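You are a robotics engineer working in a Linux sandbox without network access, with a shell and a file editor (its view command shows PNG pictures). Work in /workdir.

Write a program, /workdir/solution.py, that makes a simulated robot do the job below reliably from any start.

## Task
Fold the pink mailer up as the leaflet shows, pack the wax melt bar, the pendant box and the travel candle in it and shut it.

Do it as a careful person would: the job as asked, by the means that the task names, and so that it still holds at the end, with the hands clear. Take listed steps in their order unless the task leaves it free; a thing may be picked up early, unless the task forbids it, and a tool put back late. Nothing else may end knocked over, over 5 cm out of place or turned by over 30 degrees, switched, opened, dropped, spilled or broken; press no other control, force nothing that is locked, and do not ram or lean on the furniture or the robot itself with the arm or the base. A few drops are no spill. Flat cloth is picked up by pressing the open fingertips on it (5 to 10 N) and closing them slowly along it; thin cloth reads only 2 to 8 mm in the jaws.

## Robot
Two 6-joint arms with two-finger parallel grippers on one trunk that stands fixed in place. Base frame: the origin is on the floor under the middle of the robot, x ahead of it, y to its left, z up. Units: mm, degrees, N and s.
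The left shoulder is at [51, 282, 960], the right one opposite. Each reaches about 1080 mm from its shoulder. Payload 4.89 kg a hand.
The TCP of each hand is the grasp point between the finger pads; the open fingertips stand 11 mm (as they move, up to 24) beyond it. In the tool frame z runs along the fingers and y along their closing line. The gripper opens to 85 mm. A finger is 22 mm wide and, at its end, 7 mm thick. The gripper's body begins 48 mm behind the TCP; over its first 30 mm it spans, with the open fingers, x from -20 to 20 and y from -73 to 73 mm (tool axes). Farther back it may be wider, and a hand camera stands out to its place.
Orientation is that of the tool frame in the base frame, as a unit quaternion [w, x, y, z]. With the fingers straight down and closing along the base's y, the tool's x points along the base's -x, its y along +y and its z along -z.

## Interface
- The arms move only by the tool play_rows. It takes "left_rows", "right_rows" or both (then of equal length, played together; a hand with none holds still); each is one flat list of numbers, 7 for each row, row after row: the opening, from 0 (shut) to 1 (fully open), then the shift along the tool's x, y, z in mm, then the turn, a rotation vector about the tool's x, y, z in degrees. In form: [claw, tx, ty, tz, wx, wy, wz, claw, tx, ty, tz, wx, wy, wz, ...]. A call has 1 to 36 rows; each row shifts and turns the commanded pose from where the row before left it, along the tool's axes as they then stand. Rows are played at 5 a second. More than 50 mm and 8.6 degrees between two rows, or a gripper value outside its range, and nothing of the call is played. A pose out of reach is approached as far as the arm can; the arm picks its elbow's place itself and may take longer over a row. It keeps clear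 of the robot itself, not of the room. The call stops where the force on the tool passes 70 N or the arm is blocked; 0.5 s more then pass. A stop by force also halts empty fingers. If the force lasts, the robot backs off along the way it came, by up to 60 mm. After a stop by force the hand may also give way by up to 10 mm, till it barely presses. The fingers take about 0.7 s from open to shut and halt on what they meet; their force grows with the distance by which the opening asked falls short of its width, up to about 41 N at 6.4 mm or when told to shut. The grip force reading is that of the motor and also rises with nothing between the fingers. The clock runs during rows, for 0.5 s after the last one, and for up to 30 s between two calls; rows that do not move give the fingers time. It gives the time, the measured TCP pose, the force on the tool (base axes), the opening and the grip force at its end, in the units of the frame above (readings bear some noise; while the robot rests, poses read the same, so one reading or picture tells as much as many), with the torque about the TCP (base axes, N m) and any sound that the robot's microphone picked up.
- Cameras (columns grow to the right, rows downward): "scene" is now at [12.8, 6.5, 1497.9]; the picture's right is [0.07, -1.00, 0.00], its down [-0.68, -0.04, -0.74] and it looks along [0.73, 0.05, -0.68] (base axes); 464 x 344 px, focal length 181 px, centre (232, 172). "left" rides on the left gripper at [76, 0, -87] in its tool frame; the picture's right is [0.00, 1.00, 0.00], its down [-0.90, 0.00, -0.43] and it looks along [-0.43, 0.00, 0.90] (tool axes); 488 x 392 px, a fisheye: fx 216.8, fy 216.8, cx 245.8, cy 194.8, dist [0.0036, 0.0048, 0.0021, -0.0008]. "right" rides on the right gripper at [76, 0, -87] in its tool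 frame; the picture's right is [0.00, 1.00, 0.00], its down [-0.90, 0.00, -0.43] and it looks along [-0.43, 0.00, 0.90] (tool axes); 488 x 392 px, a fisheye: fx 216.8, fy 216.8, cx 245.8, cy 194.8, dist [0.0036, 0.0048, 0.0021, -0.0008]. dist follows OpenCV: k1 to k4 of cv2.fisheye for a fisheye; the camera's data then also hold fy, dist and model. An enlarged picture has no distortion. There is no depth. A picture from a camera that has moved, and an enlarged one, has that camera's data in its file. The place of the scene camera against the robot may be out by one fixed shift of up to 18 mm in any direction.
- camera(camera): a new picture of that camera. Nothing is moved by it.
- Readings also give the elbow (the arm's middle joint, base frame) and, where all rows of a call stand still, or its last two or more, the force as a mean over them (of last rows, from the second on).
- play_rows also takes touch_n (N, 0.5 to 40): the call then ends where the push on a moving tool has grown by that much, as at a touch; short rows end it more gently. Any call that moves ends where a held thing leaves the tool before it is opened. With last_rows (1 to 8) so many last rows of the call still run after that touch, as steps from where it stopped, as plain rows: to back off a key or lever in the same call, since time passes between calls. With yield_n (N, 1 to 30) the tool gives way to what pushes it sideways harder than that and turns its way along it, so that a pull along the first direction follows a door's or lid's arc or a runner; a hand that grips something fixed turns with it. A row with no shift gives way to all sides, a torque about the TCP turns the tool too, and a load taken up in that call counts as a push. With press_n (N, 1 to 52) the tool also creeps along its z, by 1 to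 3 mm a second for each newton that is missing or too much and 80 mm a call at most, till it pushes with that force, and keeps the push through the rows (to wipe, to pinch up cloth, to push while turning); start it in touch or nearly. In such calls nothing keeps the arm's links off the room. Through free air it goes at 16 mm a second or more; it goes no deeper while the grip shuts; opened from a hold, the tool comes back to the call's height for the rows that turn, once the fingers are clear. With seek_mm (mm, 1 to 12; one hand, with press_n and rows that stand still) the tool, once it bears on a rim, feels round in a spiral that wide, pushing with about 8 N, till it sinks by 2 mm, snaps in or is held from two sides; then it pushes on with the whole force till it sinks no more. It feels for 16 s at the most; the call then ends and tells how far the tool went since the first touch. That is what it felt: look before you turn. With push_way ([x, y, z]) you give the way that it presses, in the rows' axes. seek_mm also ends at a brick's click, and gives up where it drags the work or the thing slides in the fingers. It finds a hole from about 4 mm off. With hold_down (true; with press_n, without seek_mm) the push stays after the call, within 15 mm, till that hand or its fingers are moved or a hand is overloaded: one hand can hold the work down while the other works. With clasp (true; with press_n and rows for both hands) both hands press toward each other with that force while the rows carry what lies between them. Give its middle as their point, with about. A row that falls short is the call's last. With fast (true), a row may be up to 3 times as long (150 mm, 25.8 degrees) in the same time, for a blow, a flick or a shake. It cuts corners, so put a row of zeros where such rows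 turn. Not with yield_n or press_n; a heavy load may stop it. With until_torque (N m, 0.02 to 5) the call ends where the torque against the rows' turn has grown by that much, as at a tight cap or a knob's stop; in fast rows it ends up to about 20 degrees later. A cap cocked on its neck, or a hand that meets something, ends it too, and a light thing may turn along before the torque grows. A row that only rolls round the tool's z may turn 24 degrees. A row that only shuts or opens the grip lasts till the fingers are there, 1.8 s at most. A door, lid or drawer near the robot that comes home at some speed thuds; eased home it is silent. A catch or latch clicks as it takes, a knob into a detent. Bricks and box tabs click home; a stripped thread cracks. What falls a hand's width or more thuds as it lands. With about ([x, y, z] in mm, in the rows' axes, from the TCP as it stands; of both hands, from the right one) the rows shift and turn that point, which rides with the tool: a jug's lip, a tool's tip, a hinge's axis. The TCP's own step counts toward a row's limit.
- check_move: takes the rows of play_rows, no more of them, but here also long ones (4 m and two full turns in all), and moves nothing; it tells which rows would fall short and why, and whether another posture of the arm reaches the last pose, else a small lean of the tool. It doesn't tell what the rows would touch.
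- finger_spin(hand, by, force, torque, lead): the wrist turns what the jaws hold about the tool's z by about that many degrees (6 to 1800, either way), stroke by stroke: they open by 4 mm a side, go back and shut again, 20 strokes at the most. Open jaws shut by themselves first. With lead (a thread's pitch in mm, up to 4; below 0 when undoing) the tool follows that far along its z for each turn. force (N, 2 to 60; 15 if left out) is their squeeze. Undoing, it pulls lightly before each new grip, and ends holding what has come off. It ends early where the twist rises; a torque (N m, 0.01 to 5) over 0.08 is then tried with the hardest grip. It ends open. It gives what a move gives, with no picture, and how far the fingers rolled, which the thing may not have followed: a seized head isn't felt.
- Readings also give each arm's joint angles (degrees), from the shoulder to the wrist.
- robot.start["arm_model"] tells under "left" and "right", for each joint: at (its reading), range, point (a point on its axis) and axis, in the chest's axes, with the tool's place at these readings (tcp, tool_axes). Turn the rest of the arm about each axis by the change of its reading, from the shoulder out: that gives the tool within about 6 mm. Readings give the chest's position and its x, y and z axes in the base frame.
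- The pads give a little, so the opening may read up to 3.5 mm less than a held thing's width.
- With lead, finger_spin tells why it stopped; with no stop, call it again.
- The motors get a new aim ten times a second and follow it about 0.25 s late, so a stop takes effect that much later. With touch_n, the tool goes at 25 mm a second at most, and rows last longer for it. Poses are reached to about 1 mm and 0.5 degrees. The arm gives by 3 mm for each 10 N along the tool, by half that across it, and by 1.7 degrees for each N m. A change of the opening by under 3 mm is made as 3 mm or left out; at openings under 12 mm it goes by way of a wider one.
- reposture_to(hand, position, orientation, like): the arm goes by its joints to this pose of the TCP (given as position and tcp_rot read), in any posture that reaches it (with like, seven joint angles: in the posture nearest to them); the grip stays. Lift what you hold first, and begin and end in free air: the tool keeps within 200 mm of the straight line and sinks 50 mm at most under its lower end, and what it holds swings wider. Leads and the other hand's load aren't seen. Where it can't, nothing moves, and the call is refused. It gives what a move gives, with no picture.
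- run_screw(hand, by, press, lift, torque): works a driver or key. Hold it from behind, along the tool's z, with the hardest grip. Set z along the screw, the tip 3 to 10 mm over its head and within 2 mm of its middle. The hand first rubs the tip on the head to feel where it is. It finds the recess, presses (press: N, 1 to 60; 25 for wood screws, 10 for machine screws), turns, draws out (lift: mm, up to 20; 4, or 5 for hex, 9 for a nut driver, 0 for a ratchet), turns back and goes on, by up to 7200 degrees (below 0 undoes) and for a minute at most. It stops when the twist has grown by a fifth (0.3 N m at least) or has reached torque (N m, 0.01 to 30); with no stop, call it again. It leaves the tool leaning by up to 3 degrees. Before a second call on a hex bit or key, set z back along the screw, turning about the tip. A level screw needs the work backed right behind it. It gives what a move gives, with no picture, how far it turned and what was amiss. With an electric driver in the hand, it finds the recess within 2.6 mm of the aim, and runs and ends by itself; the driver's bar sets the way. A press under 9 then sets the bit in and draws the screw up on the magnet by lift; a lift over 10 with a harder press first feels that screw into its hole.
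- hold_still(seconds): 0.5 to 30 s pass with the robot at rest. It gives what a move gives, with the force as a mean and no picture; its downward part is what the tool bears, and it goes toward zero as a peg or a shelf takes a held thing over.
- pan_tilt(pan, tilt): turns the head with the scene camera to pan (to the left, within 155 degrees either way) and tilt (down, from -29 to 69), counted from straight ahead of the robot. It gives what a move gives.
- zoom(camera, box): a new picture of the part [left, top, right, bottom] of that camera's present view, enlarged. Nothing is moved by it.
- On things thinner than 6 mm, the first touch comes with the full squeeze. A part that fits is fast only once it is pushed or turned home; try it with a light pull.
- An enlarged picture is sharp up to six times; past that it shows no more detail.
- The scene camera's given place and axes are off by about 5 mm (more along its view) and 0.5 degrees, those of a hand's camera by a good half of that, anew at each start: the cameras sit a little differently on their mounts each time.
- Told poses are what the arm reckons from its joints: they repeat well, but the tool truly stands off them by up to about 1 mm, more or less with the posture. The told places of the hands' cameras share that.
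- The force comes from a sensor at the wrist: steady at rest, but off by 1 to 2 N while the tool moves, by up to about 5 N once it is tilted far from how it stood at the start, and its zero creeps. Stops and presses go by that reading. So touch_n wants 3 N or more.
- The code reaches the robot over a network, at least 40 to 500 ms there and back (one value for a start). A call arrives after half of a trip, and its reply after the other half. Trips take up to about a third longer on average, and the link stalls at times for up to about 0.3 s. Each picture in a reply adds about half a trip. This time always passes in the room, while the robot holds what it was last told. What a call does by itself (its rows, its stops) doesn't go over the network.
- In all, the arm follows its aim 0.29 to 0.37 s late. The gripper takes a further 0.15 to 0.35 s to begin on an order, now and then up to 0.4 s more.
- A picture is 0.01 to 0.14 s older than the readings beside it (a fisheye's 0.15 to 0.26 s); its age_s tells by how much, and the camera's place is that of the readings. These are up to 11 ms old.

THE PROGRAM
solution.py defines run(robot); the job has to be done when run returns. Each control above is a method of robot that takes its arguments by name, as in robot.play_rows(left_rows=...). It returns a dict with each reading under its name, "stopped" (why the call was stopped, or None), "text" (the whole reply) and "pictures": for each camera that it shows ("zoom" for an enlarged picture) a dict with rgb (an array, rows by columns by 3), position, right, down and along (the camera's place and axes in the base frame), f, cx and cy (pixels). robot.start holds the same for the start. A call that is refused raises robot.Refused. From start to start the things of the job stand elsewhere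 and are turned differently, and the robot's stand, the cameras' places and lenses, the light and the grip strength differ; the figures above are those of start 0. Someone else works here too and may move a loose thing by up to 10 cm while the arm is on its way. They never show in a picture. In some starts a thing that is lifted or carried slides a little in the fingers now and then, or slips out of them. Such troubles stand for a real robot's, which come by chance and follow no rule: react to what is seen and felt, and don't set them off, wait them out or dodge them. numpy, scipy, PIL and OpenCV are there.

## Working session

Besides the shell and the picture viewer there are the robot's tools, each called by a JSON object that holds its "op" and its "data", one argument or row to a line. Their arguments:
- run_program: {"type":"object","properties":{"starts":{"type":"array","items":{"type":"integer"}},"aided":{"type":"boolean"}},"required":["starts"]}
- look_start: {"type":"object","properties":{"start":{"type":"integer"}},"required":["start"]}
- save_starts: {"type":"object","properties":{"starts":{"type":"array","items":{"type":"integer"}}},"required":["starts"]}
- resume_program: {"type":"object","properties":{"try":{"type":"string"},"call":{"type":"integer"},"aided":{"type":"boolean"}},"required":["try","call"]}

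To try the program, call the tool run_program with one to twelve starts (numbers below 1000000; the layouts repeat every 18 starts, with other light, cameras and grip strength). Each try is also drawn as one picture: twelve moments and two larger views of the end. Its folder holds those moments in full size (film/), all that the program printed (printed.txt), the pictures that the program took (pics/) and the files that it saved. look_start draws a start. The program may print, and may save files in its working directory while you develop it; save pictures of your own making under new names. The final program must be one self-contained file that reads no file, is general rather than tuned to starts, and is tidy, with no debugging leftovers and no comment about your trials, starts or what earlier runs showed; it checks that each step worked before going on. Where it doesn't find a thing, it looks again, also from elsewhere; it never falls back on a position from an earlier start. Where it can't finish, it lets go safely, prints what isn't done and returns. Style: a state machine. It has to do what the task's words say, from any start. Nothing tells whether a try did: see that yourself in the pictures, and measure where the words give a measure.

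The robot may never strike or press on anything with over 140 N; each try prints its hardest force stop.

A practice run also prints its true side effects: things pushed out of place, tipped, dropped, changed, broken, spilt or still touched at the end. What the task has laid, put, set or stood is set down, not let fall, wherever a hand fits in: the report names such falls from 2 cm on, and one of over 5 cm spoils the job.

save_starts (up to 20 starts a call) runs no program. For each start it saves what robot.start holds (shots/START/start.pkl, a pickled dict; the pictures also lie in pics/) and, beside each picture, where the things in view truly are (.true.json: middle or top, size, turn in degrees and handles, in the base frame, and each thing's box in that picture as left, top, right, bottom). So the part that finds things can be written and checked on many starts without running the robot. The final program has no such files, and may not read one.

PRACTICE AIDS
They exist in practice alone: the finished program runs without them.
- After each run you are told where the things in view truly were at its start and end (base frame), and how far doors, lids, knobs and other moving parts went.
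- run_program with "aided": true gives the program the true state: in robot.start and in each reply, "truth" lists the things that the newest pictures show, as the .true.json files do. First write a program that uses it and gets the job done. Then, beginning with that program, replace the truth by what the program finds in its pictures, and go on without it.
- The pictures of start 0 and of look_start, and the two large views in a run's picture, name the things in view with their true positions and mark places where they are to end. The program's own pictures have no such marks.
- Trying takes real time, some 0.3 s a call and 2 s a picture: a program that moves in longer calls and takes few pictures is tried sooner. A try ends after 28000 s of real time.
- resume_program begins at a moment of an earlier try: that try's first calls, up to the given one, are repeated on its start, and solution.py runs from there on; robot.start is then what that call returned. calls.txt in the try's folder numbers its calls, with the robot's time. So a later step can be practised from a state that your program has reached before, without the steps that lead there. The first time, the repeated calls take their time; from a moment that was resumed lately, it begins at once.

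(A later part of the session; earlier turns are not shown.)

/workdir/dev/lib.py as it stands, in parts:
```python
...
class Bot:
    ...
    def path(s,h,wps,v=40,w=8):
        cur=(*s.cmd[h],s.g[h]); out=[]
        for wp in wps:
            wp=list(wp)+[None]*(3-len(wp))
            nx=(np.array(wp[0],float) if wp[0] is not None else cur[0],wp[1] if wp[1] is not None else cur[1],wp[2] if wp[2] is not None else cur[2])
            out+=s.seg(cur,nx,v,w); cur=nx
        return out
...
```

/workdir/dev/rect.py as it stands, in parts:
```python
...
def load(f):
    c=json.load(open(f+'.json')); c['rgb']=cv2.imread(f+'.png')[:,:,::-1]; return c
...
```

View /workdir/view/b.png

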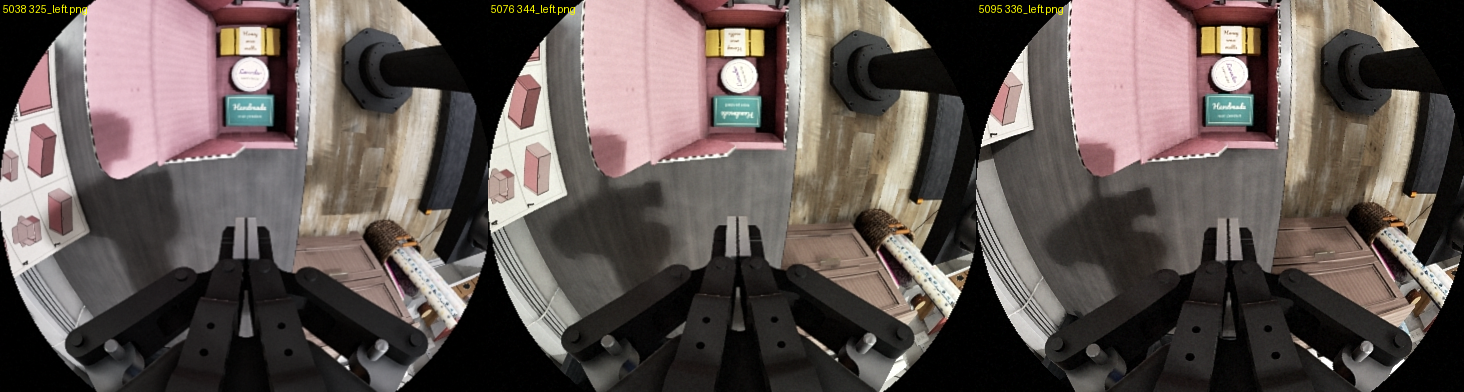

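View /workdir/runs/082_start5133/film.png

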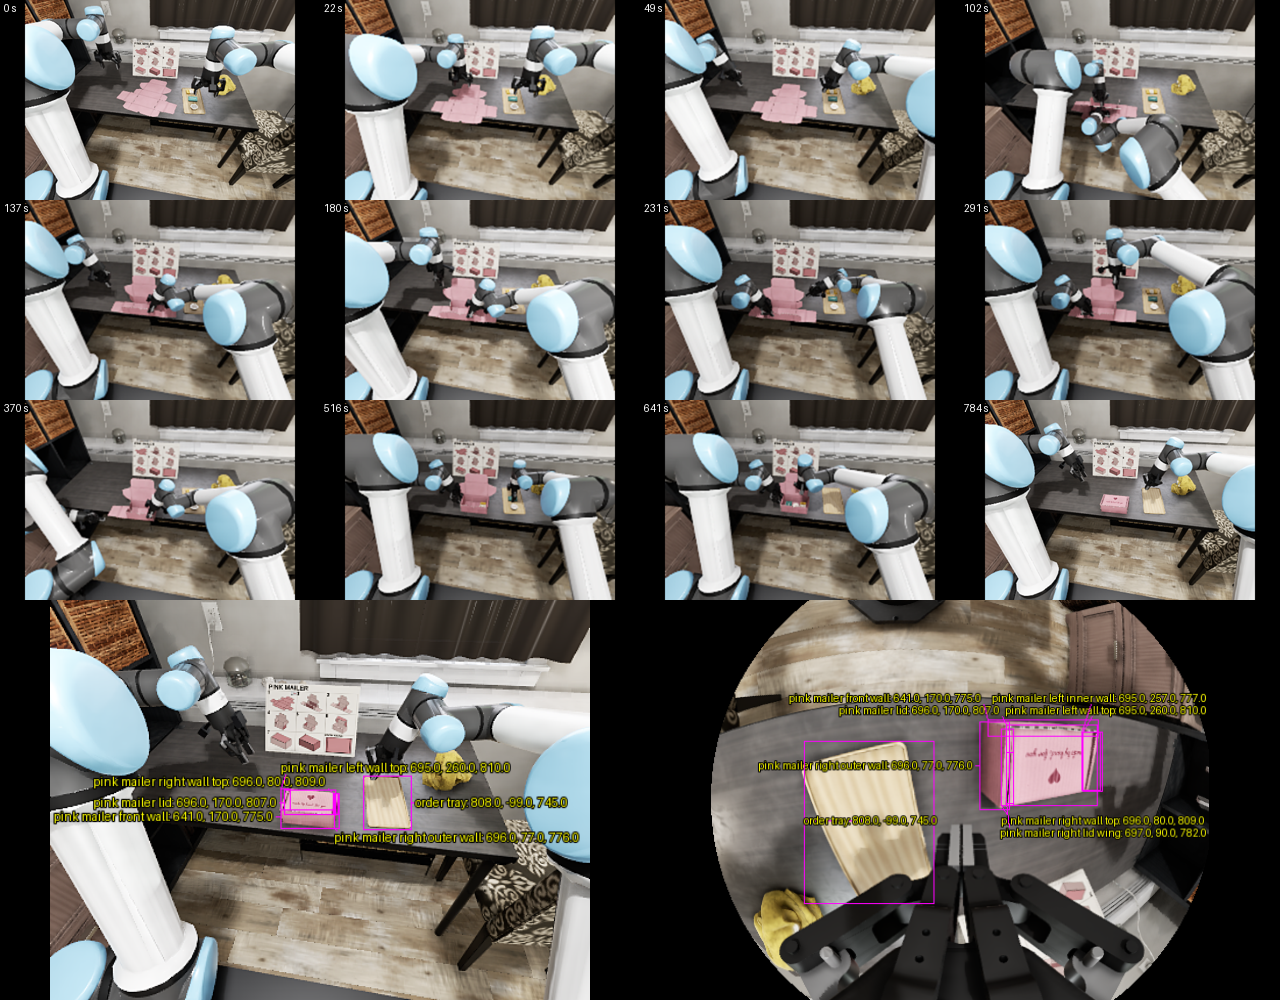

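```bash
cd /workdir; ls runs/082_start5133/pics/*right.png | tail -14; cat > /tmp/p.py <<'E'
import glob,json,os,numpy as np
from PIL import Image, ImageDraw
pics=sorted(glob.glob('/workdir/runs/082_start5133/pics/*_right.png'))
sel=pics[-8:-2]
out=Image.new('RGB',(488*3,392*2))
for k,p in enumerate(sel):
    j=json.load(open(p[:-3]+'json'))
    out.paste(Image.open(p),(488*(k%3),392*(k//3))); ImageDraw.Draw(out).text((488*(k%3)+3,392*(k//3)+3),os.path.basename(p)+' '+str(np.round(j['position'])),fill=(255,255,0))
out.save('/workdir/view/b.png')
E
python3 /tmp/p.py
```

```text
runs/082_start5133/pics/222_right.png
runs/082_start5133/pics/231_right.png
runs/082_start5133/pics/233_right.png
runs/082_start5133/pics/236_right.png
runs/082_start5133/pics/248_right.png
runs/082_start5133/pics/256_right.png
runs/082_start5133/pics/265_right.png
runs/082_start5133/pics/267_right.png
runs/082_start5133/pics/270_right.png
runs/082_start5133/pics/282_right.png
runs/082_start5133/pics/285_right.png
runs/082_start5133/pics/296_right.png
runs/082_start5133/pics/305_right.png
runs/082_start5133/pics/315_right.png
```

View /workdir/view/b.png

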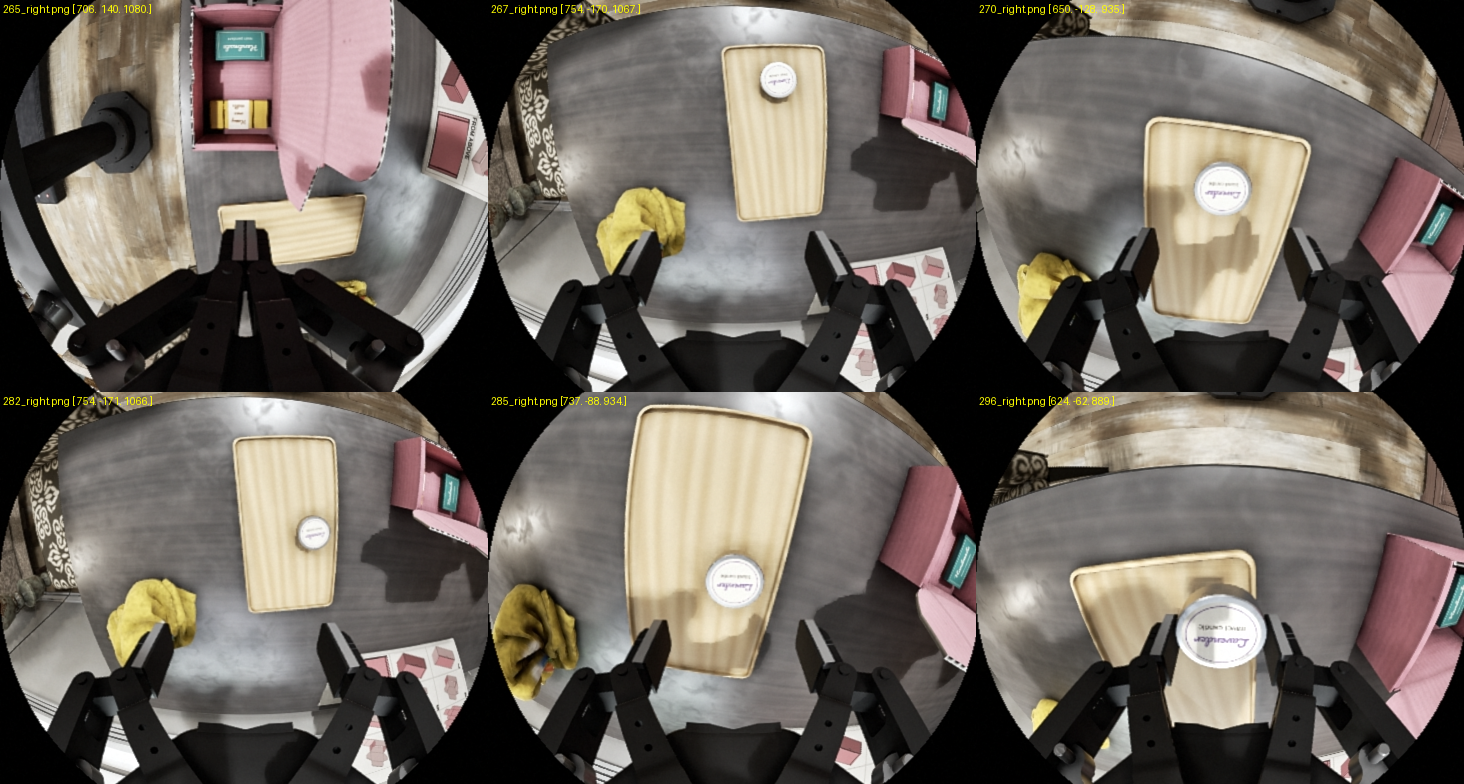

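{"op": "run_program", "data": {
  "starts": [5190,5209,5228,5247,5266,5285,5304,5323]
}}

```text
start 5190: the program ran to its end; ended at 787 s after 302 calls; force stops 0; side effects: none; picture: runs/083_start5190/film.png
truly, at the start (base frame, mm): pink mailer middle [789.0, 186.0, 741.0], turned -128.0 degrees; wax melt bar middle [856.0, -139.0, 752.0], turned -88.0 degrees; pink mailer inside top [792.0, 184.0, 743.0], turned -128.0 degrees; pendant box middle [771.0, -138.0, 752.0], turned -95.0 degrees; travel candle middle [686.0, -137.0, 752.0], turned -85.0 degrees; order tray middle [771.0, -138.0, 745.0], turned -91.0 degrees; pink mailer right front ear middle [651.0, 151.0, 741.0], turned to -0.0 degrees (shut 90.0, open 0.0); pink mailer front wall middle [720.0, 241.0, 741.0], turned to 0.0 degrees (shut 90.0, open 0.0); pink mailer right inner wall middle [664.0, 28.0, 741.0], turned to 0.0 degrees (shut 90.0, open 0.0); pink mailer right outer wall middle [710.0, 86.0, 741.0], turned to -0.0 degrees (shut 90.0, open 0.0); pink mailer right wall top middle [687.0, 57.0, 741.0], turned to 0.0 degrees (shut 90.0, open 0.0); yellow rainbow t-shirt middle [994.0, -399.0, 773.0], its own corners (two of the hem, then the upper outer ends) [[928.0, -402.0, 741.0], [984.0, -404.0, 741.0], [1022.0, -498.0, 741.0], [936.0, -321.0, 746.0]], the middle of its top edge [1077.0, -405.0, 742.0], 20% lying open; pink mailer right lid wing middle [859.0, -6.0, 741.0], turned to 0.0 degrees (shut 90.0, open 0.0); pink mailer right back ear middle [786.0, 43.0, 741.0], turned to 0.0 degrees (shut 90.0, open 0.0); pink mailer left front ear middle [792.0, 329.0, 741.0], turned to -0.0 degrees (shut 90.0, open 0.0)
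truly, at the end (base frame, mm): pink mailer right wall top middle [698.0, 79.0, 810.0], turned to 89.2 degrees (shut 90.0, open 0.0); pink mailer right outer wall middle [698.0, 76.0, 776.0], turned to 89.6 degrees (shut 90.0, open 0.0); pink mailer right lid wing middle [700.0, 88.0, 782.0], turned to 92.4 degrees (shut 90.0, open 0.0); pink mailer left wall top middle [698.0, 260.0, 810.0], turned to 89.9 degrees (shut 90.0, open 0.0); pink mailer left outer wall middle [698.0, 263.0, 776.0], turned to 89.6 degrees (shut 90.0, open 0.0); order tray middle [771.0, -138.0, 745.0], turned -91.0 degrees; pink mailer left inner wall middle [698.0, 256.0, 776.0], turned to 89.5 degrees (shut 90.0, open 0.0); pink mailer lid middle [698.0, 169.0, 807.0], turned to 91.4 degrees (shut 90.0, open 0.0); pink mailer front wall middle [644.0, 170.0, 775.0], turned to 89.3 degrees (shut 90.0, open 0.0)
truly, parts that move: pink mailer right front ear turns from 90 (shut) to 0 (open) degrees: -0 at the start, -0 to 156.1 on the way, 89.5 at the end; pink mailer front wall turns from 90 (shut) to 0 (open) degrees: 0 at the start, -3 to 90.2 on the way, 89.3 at the end; pink mailer right inner wall turns from 90 (shut) to 0 (open) degrees: 0 at the start, 0 to 108.7 on the way, 90.2 at the end; pink mailer right outer wall turns from 90 (shut) to 0 (open) degrees: -0 at the start, -0 to 90.4 on the way, 89.6 at the end; pink mailer right wall top turns from 90 (shut) to 0 (open) degrees: 0 at the start, 0 to 99.3 on the way, 89.2 at the end; pink mailer right lid wing turns from 90 (shut) to 0 (open) degrees: 0 at the start, 0 to 156.4 on the way, 92.4 at the end; pink mailer right back ear turns from 90 (shut) to 0 (open) degrees: 0 at the start, -72.5 to 159.1 on the way, 89.5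 at the end; pink mailer left front ear turns from 90 (shut) to 0 (open) degrees: -0 at the start, -0 to 152.6 on the way, 89.5 at the end
The mailer is folded, packed and shut.

start 5209: the program ran to its end; ended at 799 s after 321 calls; force stops 0; side effects: none; picture: runs/083_start5209/film.png
truly, at the start (base frame, mm): pink mailer middle [735.0, 146.0, 741.0], turned -58.0 degrees; wax melt bar middle [860.0, -179.0, 752.0], turned -87.0 degrees; pink mailer inside top [739.0, 148.0, 743.0], turned -58.0 degrees; pendant box middle [775.0, -178.0, 752.0], turned -94.0 degrees; travel candle middle [690.0, -177.0, 752.0], turned -84.0 degrees; pink mailer left front ear middle [601.0, 196.0, 741.0], turned to -0.0 degrees (shut 90.0, open 0.0); pink mailer left outer wall middle [667.0, 254.0, 741.0], turned to -0.0 degrees (shut 90.0, open 0.0); pink mailer left wall top middle [647.0, 286.0, 741.0], turned to 0.0 degrees (shut 90.0, open 0.0); pink mailer left inner wall middle [628.0, 317.0, 741.0], turned to 0.0 degrees (shut 90.0, open 0.0); pink mailer front wall middle [661.0, 99.0, 741.0], turned to 0.0 degrees (shut 90.0, open 0.0); pink mailer left back ear middle [748.0, 289.0, 741.0], turned to 0.0 degrees (shut 90.0, open 0.0); order tray middle [775.0, -178.0, 745.0], turned -90.0 degrees; pink mailer back wall middle [810.0, 193.0, 741.0], turned to -0.0 degrees (shut 90.0, open 0.0); pink mailer right front ear middle [723.0, 4.0, 741.0], turned to -0.0 degrees (shut 90.0, open 0.0); pink mailer left lid wing middle [825.0, 330.0, 741.0], turned to 0.0 degrees (shut 90.0, open 0.0); pink mailer right outer wall middle [804.0, 39.0, 741.0], turned to -0.0 degrees (shut 90.0, open 0.0)
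truly, at the end (base frame, mm): pink mailer right wall top middle [698.0, 79.0, 810.0], turned to 90.0 degrees (shut 90.0, open 0.0); pink mailer right outer wall middle [698.0, 76.0, 776.0], turned to 89.6 degrees (shut 90.0, open 0.0); pink mailer right lid wing middle [700.0, 88.0, 782.0], turned to 92.2 degrees (shut 90.0, open 0.0); pink mailer left wall top middle [701.0, 260.0, 810.0], turned to 85.6 degrees (shut 90.0, open 0.0); pink mailer left outer wall middle [701.0, 263.0, 776.0], turned to 89.6 degrees (shut 90.0, open 0.0); pink mailer left inner wall middle [701.0, 256.0, 777.0], turned to 93.8 degrees (shut 90.0, open 0.0); pink mailer lid middle [700.0, 169.0, 807.0], turned to 91.4 degrees (shut 90.0, open 0.0); order tray middle [775.0, -178.0, 745.0], turned -90.0 degrees; pink mailer front wall middle [645.0, 170.0, 775.0], turned to 89.3 degrees (shut 90.0, open 0.0)
truly, parts that move: pink mailer left front ear turns from 90 (shut) to 0 (open) degrees: -0 at the start, -0 to 154.1 on the way, 89.5 at the end; pink mailer left outer wall turns from 90 (shut) to 0 (open) degrees: -0 at the start, -1.3 to 90.4 on the way, 89.6 at the end; pink mailer left wall top turns from 90 (shut) to 0 (open) degrees: 0 at the start, 0 to 99.1 on the way, 85.6 at the end; pink mailer left inner wall turns from 90 (shut) to 0 (open) degrees: 0 at the start, 0 to 110 on the way, 93.8 at the end; pink mailer front wall turns from 90 (shut) to 0 (open) degrees: 0 at the start, -3 to 89.9 on the way, 89.3 at the end; pink mailer left back ear turns from 90 (shut) to 0 (open) degrees: 0 at the start, -70.8 to 157.6 on the way, 89.5 at the end; pink mailer back wall turns from 90 (shut) to 0 (open) degrees: -0 at the start, -0.4 to 158.9 on the way, 91 at the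 end; pink mailer right front ear turns from 90 (shut) to 0 (open) degrees: -0 at the start, -0 to 157.5 on the way, 89.6 at the end
The mailer is folded, packed and shut.

start 5228: the program ran to its end; ended at 769 s after 327 calls; force stops 0; side effects: none; picture: runs/083_start5228/film.png
truly, at the start (base frame, mm): pink mailer middle [742.0, 244.0, 741.0], turned -78.0 degrees; wax melt bar middle [920.0, 6.0, 752.0], turned 10.0 degrees; pink mailer inside top [746.0, 245.0, 743.0], turned -78.0 degrees; pendant box middle [930.0, -78.0, 752.0], turned 3.0 degrees; travel candle middle [940.0, -163.0, 752.0], turned 13.0 degrees; pink mailer left outer wall middle [716.0, 369.0, 741.0], turned to -0.0 degrees (shut 90.0, open 0.0); pink mailer left wall top middle [708.0, 406.0, 741.0], turned to 0.0 degrees (shut 90.0, open 0.0); pink mailer left front ear middle [634.0, 338.0, 741.0], turned to -0.0 degrees (shut 90.0, open 0.0); pink mailer left back ear middle [803.0, 374.0, 741.0], turned to 0.0 degrees (shut 90.0, open 0.0); pink mailer left inner wall middle [700.0, 442.0, 741.0], turned to 0.0 degrees (shut 90.0, open 0.0); pink mailer front wall middle [656.0, 226.0, 741.0], turned to 0.0 degrees (shut 90.0, open 0.0); pink mailer back wall middle [828.0, 263.0, 741.0], turned to -0.0 degrees (shut 90.0, open 0.0); pink mailer left lid wing middle [890.0, 385.0, 741.0], turned to 0.0 degrees (shut 90.0, open 0.0); pink mailer lid middle [913.0, 280.0, 741.0], turned to -0.0 degrees (shut 90.0, open 0.0); pink mailer right outer wall middle [768.0, 120.0, 741.0], turned to -0.0 degrees (shut 90.0, open 0.0); pink mailer right front ear middle [681.0, 115.0, 741.0], turned to -0.0 degrees (shut 90.0, open 0.0)
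truly, at the end (base frame, mm): pink mailer middle [697.0, 168.0, 741.0], turned -90.0 degrees; pink mailer right wall top middle [697.0, 78.0, 809.0], turned to 92.8 degrees (shut 90.0, open 0.0); pink mailer right outer wall middle [697.0, 75.0, 776.0], turned to 89.6 degrees (shut 90.0, open 0.0); pink mailer right lid wing middle [698.0, 88.0, 782.0], turned to 93.7 degrees (shut 90.0, open 0.0); pink mailer left wall top middle [697.0, 259.0, 810.0], turned to 86.2 degrees (shut 90.0, open 0.0); pink mailer left outer wall middle [697.0, 262.0, 776.0], turned to 89.6 degrees (shut 90.0, open 0.0); pink mailer left inner wall middle [697.0, 255.0, 777.0], turned to 93.2 degrees (shut 90.0, open 0.0); pink mailer lid middle [697.0, 168.0, 807.0], turned to 91.4 degrees (shut 90.0, open 0.0); pink mailer front wall middle [642.0, 169.0, 775.0], turned to 89.4 degrees (shut 90.0, open 0.0); pink mailer tuck flap middle [645.0, 169.0, 775.0], turned to 88.2 degrees (shut 90.0, open 0.0); order tray middle [929.0, -79.0, 745.0], turned 7.0 degrees
truly, parts that move: pink mailer left outer wall turns from 90 (shut) to 0 (open) degrees: -0 at the start, -0 to 90.4 on the way, 89.6 at the end; pink mailer left wall top turns from 90 (shut) to 0 (open) degrees: 0 at the start, 0 to 99.4 on the way, 86.2 at the end; pink mailer left front ear turns from 90 (shut) to 0 (open) degrees: -0 at the start, -0 to 156.3 on the way, 89.5 at the end; pink mailer left back ear turns from 90 (shut) to 0 (open) degrees: 0 at the start, -71.9 to 157.7 on the way, 89.5 at the end; pink mailer left inner wall turns from 90 (shut) to 0 (open) degrees: 0 at the start, 0 to 108.9 on the way, 93.2 at the end; pink mailer front wall turns from 90 (shut) to 0 (open) degrees: 0 at the start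, -3.1 to 89.9 on the way, 89.4 at the end; pink mailer back wall turns from 90 (shut) to 0 (open) degrees: -0 at the start, -0.4 to 159.2 on the way, 91 at the end; pink mailer left lid wing turns from 90 (shut) to 0 (open) degrees: 0 at the start, 0 to 156.3 on the way, 92.6 at the end
The mailer is folded, packed and shut.

start 5247: the program ran to its end; ended at 868 s after 327 calls; force stops 0; side effects: none; picture: runs/083_start5247/film.png
truly, at the start (base frame, mm): pink mailer middle [754.0, 175.0, 741.0], turned -85.0 degrees; wax melt bar middle [932.0, -257.0, 752.0], turned 169.0 degrees; pink mailer inside top [758.0, 176.0, 743.0], turned -85.0 degrees; pendant box middle [953.0, -175.0, 752.0], turned 162.0 degrees; travel candle middle [974.0, -93.0, 752.0], turned 172.0 degrees; pink mailer left front ear middle [658.0, 281.0, 741.0], turned to -0.0 degrees (shut 90.0, open 0.0); pink mailer front wall middle [666.0, 168.0, 741.0], turned to 0.0 degrees (shut 90.0, open 0.0); pink mailer left outer wall middle [743.0, 302.0, 741.0], turned to -0.0 degrees (shut 90.0, open 0.0); pink mailer left wall top middle [739.0, 339.0, 741.0], turned to 0.0 degrees (shut 90.0, open 0.0); pink mailer right front ear middle [677.0, 54.0, 741.0], turned to -0.0 degrees (shut 90.0, open 0.0); pink mailer left inner wall middle [736.0, 376.0, 741.0], turned to 0.0 degrees (shut 90.0, open 0.0); pink mailer right outer wall middle [765.0, 48.0, 741.0], turned to -0.0 degrees (shut 90.0, open 0.0); pink mailer left back ear middle [830.0, 296.0, 741.0], turned to 0.0 degrees (shut 90.0, open 0.0); pink mailer back wall middle [842.0, 183.0, 741.0], turned to -0.0 degrees (shut 90.0, open 0.0); yellow rainbow t-shirt middle [994.0, -449.0,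 773.0], its own corners (two of the hem, then the upper outer ends) [[928.0, -452.0, 741.0], [984.0, -454.0, 741.0], [1022.0, -548.0, 741.0], [936.0, -371.0, 746.0]], the middle of its top edge [1077.0, -455.0, 742.0], 20% lying open; pink mailer right wall top middle [768.0, 11.0, 741.0], turned to 0.0 degrees (shut 90.0, open 0.0)
truly, at the end (base frame, mm): pink mailer right wall top middle [695.0, 77.0, 809.0], turned to 90.8 degrees (shut 90.0, open 0.0); pink mailer right outer wall middle [695.0, 73.0, 776.0], turned to 89.6 degrees (shut 90.0, open 0.0); pink mailer right lid wing middle [697.0, 87.0, 782.0], turned to 94.1 degrees (shut 90.0, open 0.0); pink mailer left wall top middle [698.0, 257.0, 810.0], turned to 88.6 degrees (shut 90.0, open 0.0); pink mailer left outer wall middle [698.0, 260.0, 776.0], turned to 89.6 degrees (shut 90.0, open 0.0); pink mailer left inner wall middle [698.0, 253.0, 776.0], turned to 90.8 degrees (shut 90.0, open 0.0); pink mailer lid middle [697.0, 167.0, 807.0], turned to 91.4 degrees (shut 90.0, open 0.0); pink mailer front wall middle [642.0, 168.0, 775.0], turned to 89.3 degrees (shut 90.0, open 0.0); order tray middle [953.0, -175.0, 745.0], turned 166.0 degrees
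truly, parts that move: pink mailer left front ear turns from 90 (shut) to 0 (open) degrees: -0 at the start, -0 to 154.8 on the way, 89.5 at the end; pink mailer front wall turns from 90 (shut) to 0 (open) degrees: 0 at the start, -3 to 90 on the way, 89.3 at the end; pink mailer left outer wall turns from 90 (shut) to 0 (open) degrees: -0 at the start, -0 to 90.4 on the way, 89.6 at the end; pink mailer left wall top turns from 90 (shut) to 0 (open) degrees: 0 at the start, 0 to 99.2 on the way, 88.6 at the end; pink mailer right front ear turns from 90 (shut) to 0 (open) degrees: -0 at the start, -0 to 153.2 on the way, 89.8 at the end; pink mailer left inner wall turns from 90 (shut) to 0 (open) degrees: 0 at the start, 0 to 109.1 on the way, 90.8 at the end; pink mailer right outer wall turns from 90 (shut) to 0 (open) degrees: -0 at the start, -0 to 90.4 on the way, 89.6 at the end; pink mailer left back ear turns from 90 (shut) to 0 (open) degrees: 0 at the start, -72.3 to 160.6 on the way, 89.5 at the end
Did not manage to shut the lid (try 1).
The mailer is folded, packed and shut.

start 5266: the program ran to its end; ended at 721 s after 364 calls; force stops 0; side effects: none; picture: runs/083_start5266/film.png
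truly, at the start (base frame, mm): pink mailer middle [768.0, 226.0, 741.0], turned -123.0 degrees; wax melt bar middle [986.0, -119.0, 752.0], turned -78.0 degrees; pink mailer inside top [771.0, 224.0, 743.0], turned -123.0 degrees; pendant box middle [902.0, -133.0, 752.0], turned -85.0 degrees; travel candle middle [819.0, -146.0, 752.0], turned -75.0 degrees; pink mailer front wall middle [694.0, 274.0, 741.0], turned to 0.0 degrees (shut 90.0, open 0.0); pink mailer right front ear middle [633.0, 179.0, 741.0], turned to -0.0 degrees (shut 90.0, open 0.0); pink mailer left front ear middle [758.0, 369.0, 741.0], turned to -0.0 degrees (shut 90.0, open 0.0); pink mailer right outer wall middle [698.0, 120.0, 741.0], turned to -0.0 degrees (shut 90.0, open 0.0); pink mailer right wall top middle [678.0, 89.0, 741.0], turned to 0.0 degrees (shut 90.0, open 0.0); pink mailer right inner wall middle [658.0, 58.0, 741.0], turned to 0.0 degrees (shut 90.0, open 0.0); pink mailer left outer wall middle [838.0, 333.0, 741.0], turned to -0.0 degrees (shut 90.0, open 0.0); pink mailer left wall top middle [858.0, 364.0, 741.0], turned to 0.0 degrees (shut 90.0, open 0.0); pink mailer back wall middle [842.0, 178.0, 741.0], turned to -0.0 degrees (shut 90.0, open 0.0); pink mailer right back ear middle [778.0, 84.0, 741.0], turned to 0.0 degrees (shut 90.0, open 0.0); pink mailer left inner wall middle [878.0, 395.0, 741.0], turned to 0.0 degrees (shut 90.0, open 0.0)
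truly, at the end (base frame, mm): pink mailer middle [695.0, 169.0, 741.0], turned -90.0 degrees; wax melt bar middle [965.0, -140.0, 752.0], turned -77.0 degrees; pink mailer inside top [699.0, 169.0, 743.0], turned -90.0 degrees; pendant box middle [902.0, -133.0, 752.0], turned -85.0 degrees; travel candle middle [819.0, -146.0, 752.0], turned -75.0 degrees; pink mailer left lid wing middle [760.0, 276.0, 860.0], turned to 0.0 degrees (shut 90.0, open 0.0); pink mailer left wall top middle [695.0, 259.0, 810.0], turned to 87.2 degrees (shut 90.0, open 0.0); pink mailer left outer wall middle [695.0, 262.0, 776.0], turned to 89.6 degrees (shut 90.0, open 0.0); pink mailer left inner wall middle [695.0, 255.0, 776.0], turned to 92.2 degrees (shut 90.0, open 0.0); pink mailer lid middle [761.0, 169.0, 861.0], turned to -12.3 degrees (shut 90.0, open 0.0); pink mailer tuck flap middle [779.0, 169.0, 941.0], turned to -0.1 degrees (shut 90.0, open 0.0); pink mailer front wall middle [641.0, 169.0, 775.0], turned to 89.9 degrees (shut 90.0, open 0.0); pink mailer back wall middle [749.0, 169.0, 776.0], turned to 89.7 degrees (shut 90.0, open 0.0); order tray middle [903.0, -133.0, 745.0], turned -81.0 degrees; pink mailer right wall top middle [695.0, 79.0, 810.0], turned to 88.1 degrees (shut 90.0, open 0.0); pink mailer right inner wall middle [695.0, 83.0, 776.0], turned to 91.3 degrees (shut 90.0, open 0.0)
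truly, parts that move: pink mailer front wall turns from 90 (shut) to 0 (open) degrees: 0 at the start, -3.1 to 89.9 on the way, 89.9 at the end; pink mailer right front ear turns from 90 (shut) to 0 (open) degrees: -0 at the start, -0 to 154.5 on the way, 89.5 at the end; pink mailer left front ear turns from 90 (shut) to 0 (open) degrees: -0 at the start, -0 to 153.2 on the way, 89.5 at the end; pink mailer right outer wall turns from 90 (shut) to 0 (open) degrees: -0 at the start, -0.1 to 90.4 on the way, 89.6 at the end; pink mailer right wall top turns from 90 (shut) to 0 (open) degrees: 0 at the start, 0 to 99.3 on the way, 88.1 at the end; pink mailer right inner wall turns from 90 (shut) to 0 (open) degrees: 0 at the start, 0 to 108.9 on the way, 91.3 at the end; pink mailer left outer wall turns from 90 (shut) to 0 (open) degrees: -0 at the start, -0.1 to 90.4 on the way, 89.6 at the end; pink mailer left wall top turns from 90 (shut) to 0 (open) degrees: 0 at the start, 0 to 99.4 on the way, 87.2 at the end
Did not manage to take the wax melt bar (try 1).
Did not manage to take the wax melt bar (try 2).
Did not manage to take the wax melt bar (try 3).
Did not manage to take the wax melt bar (try 4).
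Did not manage to take the wax melt bar (try 5).
Did not manage to take the wax melt bar (try 6).
Not done: take the wax melt bar; lay the wax melt bar in; push the wax melt bar aside; take the pendant box; lay the pendant box in; push the pendant box aside; take the travel candle; lay the travel candle in; fold the right wing; pass the rim to the right hand; fold the left wing; fold the tuck flap; shut the lid; clear the hands.

start 5285: the program ran to its end; ended at 808 s after 304 calls; force stops 0; side effects: none; picture: runs/083_start5285/film.png
truly, at the start (base frame, mm): pink mailer middle [747.0, 59.0, 741.0], turned -85.0 degrees; wax melt bar middle [742.0, -408.0, 752.0], turned -170.0 degrees; pink mailer inside top [751.0, 60.0, 743.0], turned -85.0 degrees; pendant box middle [732.0, -324.0, 752.0], turned -177.0 degrees; travel candle middle [723.0, -240.0, 752.0], turned -167.0 degrees; order tray middle [732.0, -324.0, 745.0], turned -173.0 degrees; pink mailer left front ear middle [650.0, 165.0, 741.0], turned to -0.0 degrees (shut 90.0, open 0.0); pink mailer front wall middle [660.0, 51.0, 741.0], turned to 0.0 degrees (shut 90.0, open 0.0); pink mailer left outer wall middle [735.0, 186.0, 741.0], turned to -0.0 degrees (shut 90.0, open 0.0); pink mailer left wall top middle [732.0, 224.0, 741.0], turned to 0.0 degrees (shut 90.0, open 0.0); pink mailer left inner wall middle [728.0, 260.0, 741.0], turned to 0.0 degrees (shut 90.0, open 0.0); pink mailer right inner wall middle [766.0, -141.0, 741.0], turned to 0.0 degrees (shut 90.0, open 0.0); pink mailer right front ear middle [672.0, -62.0, 741.0], turned to -0.0 degrees (shut 90.0, open 0.0); pink mailer right wall top middle [763.0, -105.0, 741.0], turned to 0.0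 degrees (shut 90.0, open 0.0); pink mailer left back ear middle [823.0, 181.0, 741.0], turned to 0.0 degrees (shut 90.0, open 0.0); pink mailer right outer wall middle [759.0, -68.0, 741.0], turned to -0.0 degrees (shut 90.0, open 0.0)
truly, at the end (base frame, mm): pink mailer middle [698.0, 169.0, 741.0], turned -91.0 degrees; pink mailer right wall top middle [697.0, 79.0, 810.0], turned to 88.5 degrees (shut 90.0, open 0.0); pink mailer right outer wall middle [697.0, 75.0, 776.0], turned to 89.6 degrees (shut 90.0, open 0.0); pink mailer right lid wing middle [699.0, 88.0, 782.0], turned to 93.0 degrees (shut 90.0, open 0.0); pink mailer left wall top middle [699.0, 259.0, 809.0], turned to 92.0 degrees (shut 90.0, open 0.0); pink mailer left outer wall middle [699.0, 262.0, 776.0], turned to 89.6 degrees (shut 90.0, open 0.0); pink mailer left inner wall middle [699.0, 255.0, 776.0], turned to 87.4 degrees (shut 90.0, open 0.0); pink mailer lid middle [698.0, 169.0, 807.0], turned to 91.4 degrees (shut 90.0, open 0.0); pink mailer front wall middle [644.0, 170.0, 775.0], turned to 89.3 degrees (shut 90.0, open 0.0); order tray middle [732.0, -324.0, 745.0], turned -173.0 degrees
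truly, parts that move: pink mailer left front ear turns from 90 (shut) to 0 (open) degrees: -0 at the start, -0 to 151.5 on the way, 89.5 at the end; pink mailer front wall turns from 90 (shut) to 0 (open) degrees: 0 at the start, -3 to 89.9 on the way, 89.3 at the end; pink mailer left outer wall turns from 90 (shut) to 0 (open) degrees: -0 at the start, -0 to 90.4 on the way, 89.6 at the end; pink mailer left wall top turns from 90 (shut) to 0 (open) degrees: 0 at the start, 0 to 99.4 on the way, 92 at the end; pink mailer left inner wall turns from 90 (shut) to 0 (open) degrees: 0 at the start, 0 to 109.1 on the way, 87.4 at the end; pink mailer right inner wall turns from 90 (shut) to 0 (open) degrees: 0 at the start, 0 to 110.5 on the way, 90.9 at the end; pink mailer right front ear turns from 90 (shut) to 0 (open) degrees: -0 at the start, -0 to 156.9 on the way, 89.5 at the end; pink mailer right wall top turns from 90 (shut) to 0 (open) degrees: 0 at the start, 0 to 99.4 on the way, 88.5 at the end
The mailer is folded, packed and shut.

start 5304: the program ran to its end; ended at 902 s after 310 calls; force stops 0; side effects: none; picture: runs/083_start5304/film.png
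truly, at the start (base frame, mm): pink mailer middle [772.0, 235.0, 741.0], turned -101.0 degrees; wax melt bar middle [784.0, -279.0, 752.0], turned -159.0 degrees; pink mailer inside top [776.0, 234.0, 743.0], turned -101.0 degrees; pendant box middle [759.0, -198.0, 752.0], turned -166.0 degrees; travel candle middle [733.0, -117.0, 752.0], turned -156.0 degrees; order tray middle [759.0, -198.0, 745.0], turned -162.0 degrees; pink mailer right inner wall middle [733.0, 37.0, 741.0], turned to 0.0 degrees (shut 90.0, open 0.0); pink mailer front wall middle [686.0, 252.0, 741.0], turned to 0.0 degrees (shut 90.0, open 0.0); pink mailer right front ear middle [665.0, 140.0, 741.0], turned to -0.0 degrees (shut 90.0, open 0.0); pink mailer right wall top middle [740.0, 73.0, 741.0], turned to 0.0 degrees (shut 90.0, open 0.0); pink mailer left front ear middle [709.0, 364.0, 741.0], turned to -0.0 degrees (shut 90.0, open 0.0); pink mailer right outer wall middle [747.0, 110.0, 741.0], turned to -0.0 degrees (shut 90.0, open 0.0)
truly, at the end (base frame, mm): pink mailer middle [698.0, 170.0, 741.0], turned -91.0 degrees; pink mailer right wall top middle [697.0, 79.0, 809.0], turned to 92.9 degrees (shut 90.0, open 0.0); pink mailer right outer wall middle [697.0, 76.0, 776.0], turned to 89.6 degrees (shut 90.0, open 0.0); pink mailer right lid wing middle [699.0, 88.0, 782.0], turned to 91.8 degrees (shut 90.0, open 0.0); pink mailer left wall top middle [699.0, 260.0, 810.0], turned to 86.9 degrees (shut 90.0, open 0.0); pink mailer left outer wall middle [699.0, 263.0, 776.0], turned to 89.6 degrees (shut 90.0, open 0.0); pink mailer left inner wall middle [699.0, 256.0, 776.0], turned to 92.5 degrees (shut 90.0, open 0.0); pink mailer lid middle [699.0, 170.0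, 807.0], turned to 91.3 degrees (shut 90.0, open 0.0); order tray middle [759.0, -198.0, 745.0], turned -162.0 degrees; pink mailer front wall middle [644.0, 170.0, 775.0], turned to 89.3 degrees (shut 90.0, open 0.0)
truly, parts that move: pink mailer right inner wall turns from 90 (shut) to 0 (open) degrees: 0 at the start, 0 to 109.1 on the way, 86.5 at the end; pink mailer front wall turns from 90 (shut) to 0 (open) degrees: 0 at the start, -3 to 89.9 on the way, 89.3 at the end; pink mailer right front ear turns from 90 (shut) to 0 (open) degrees: -0 at the start, -0 to 157.8 on the way, 89.5 at the end; pink mailer right wall top turns from 90 (shut) to 0 (open) degrees: 0 at the start, 0 to 99.2 on the way, 92.9 at the end; pink mailer left front ear turns from 90 (shut) to 0 (open) degrees: -0 at the start, -0 to 153.6 on the way, 89.5 at the end; pink mailer right outer wall turns from 90 (shut) to 0 (open) degrees: -0 at the start, -0 to 90.5 on the way, 89.6 at the end; pink mailer back wall turns from 90 (shut) to 0 (open) degrees: -0 at the start, -0.3 to 159 on the way, 91 at the end; pink mailer left outer wall turns from 90 (shut) to 0 (open) degrees: -0 at the start, -0 to 90.4 on the way, 89.6 at the end
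Did not manage to take the travel candle (try 1).
The mailer is folded, packed and shut.

start 5323: the program ran to its end; ended at 781 s after 312 calls; force stops 0; side effects: none; picture: runs/083_start5323/film.png
truly, at the start (base frame, mm): pink mailer middle [732.0, 306.0, 741.0], turned -76.0 degrees; wax melt bar middle [725.0, -94.0, 752.0], turned 15.0 degrees; pink mailer inside top [735.0, 307.0, 743.0], turned -76.0 degrees; pendant box middle [742.0, -177.0, 752.0], turned 8.0 degrees; travel candle middle [760.0, -260.0, 752.0], turned 18.0 degrees; order tray middle [742.0, -177.0, 745.0], turned 12.0 degrees; pink mailer left front ear middle [620.0, 395.0, 741.0], turned to -0.0 degrees (shut 90.0, open 0.0); pink mailer front wall middle [647.0, 285.0, 741.0], turned to 0.0 degrees (shut 90.0, open 0.0); pink mailer left outer wall middle [700.0, 430.0, 741.0], turned to -0.0 degrees (shut 90.0, open 0.0); pink mailer left wall top middle [691.0, 466.0, 741.0], turned to 0.0 degrees (shut 90.0, open 0.0); pink mailer left inner wall middle [682.0, 502.0, 741.0], turned to 0.0 degrees (shut 90.0, open 0.0); pink mailer right front ear middle [676.0, 175.0, 741.0], turned to -0.0 degrees (shut 90.0, open 0.0); pink mailer left back ear middle [787.0, 438.0, 741.0], turned to 0.0 degrees (shut 90.0, open 0.0); pink mailer back wall middle [817.0, 328.0, 741.0], turned to -0.0 degrees (shut 90.0, open 0.0); pink mailer right outer wall middle [763.0, 183.0, 741.0], turned to -0.0 degrees (shut 90.0, open 0.0); pink mailer right wall top middle [772.0, 147.0, 741.0], turned to 0.0 degrees (shut 90.0, open 0.0)
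truly, at the end (base frame, mm): pink mailer right wall top middle [699.0, 81.0, 810.0], turned to 87.6 degrees (shut 90.0, open 0.0); pink mailer right outer wall middle [699.0, 78.0, 776.0], turned to 89.6 degrees (shut 90.0, open 0.0); pink mailer right lid wing middle [701.0, 90.0, 782.0], turned to 91.9 degrees (shut 90.0, open 0.0); pink mailer left wall top middle [698.0, 261.0, 810.0], turned to 90.2 degrees (shut 90.0, open 0.0); pink mailer left outer wall middle [698.0, 265.0, 776.0], turned to 89.6 degrees (shut 90.0, open 0.0); pink mailer left inner wall middle [698.0, 257.0, 776.0], turned to 89.2 degrees (shut 90.0, open 0.0); pink mailer lid middle [699.0, 171.0, 807.0], turned to 91.4 degrees (shut 90.0, open 0.0); order tray middle [742.0, -177.0, 745.0], turned 12.0 degrees; pink mailer front wall middle [644.0, 171.0, 775.0], turned to 89.3 degrees (shut 90.0, open 0.0)
truly, parts that move: pink mailer left front ear turns from 90 (shut) to 0 (open) degrees: -0 at the start, -0 to 156.2 on the way, 89.5 at the end; pink mailer front wall turns from 90 (shut) to 0 (open) degrees: 0 at the start, -2.9 to 89.9 on the way, 89.3 at the end; pink mailer left outer wall turns from 90 (shut) to 0 (open) degrees: -0 at the start, -0 to 90.4 on the way, 89.6 at the end; pink mailer left wall top turns from 90 (shut) to 0 (open) degrees: 0 at the start, 0 to 99.3 on the way, 90.2 at the end; pink mailer left inner wall turns from 90 (shut) to 0 (open) degrees: 0 at the start, 0 to 109.7 on the way, 89.2 at the end; pink mailer right front ear turns from 90 (shut) to 0 (open) degrees: -0 at the start, -0 to 153.8 on the way, 89.5 at the end; pink mailer left back ear turns from 90 (shut) to 0 (open) degrees: 0 at the start, -73.2 to 159 on the way, 89.5 at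 the end; pink mailer back wall turns from 90 (shut) to 0 (open) degrees: -0 at the start, -0.3 to 159.7 on the way, 91 at the end
The mailer is folded, packed and shut.
```

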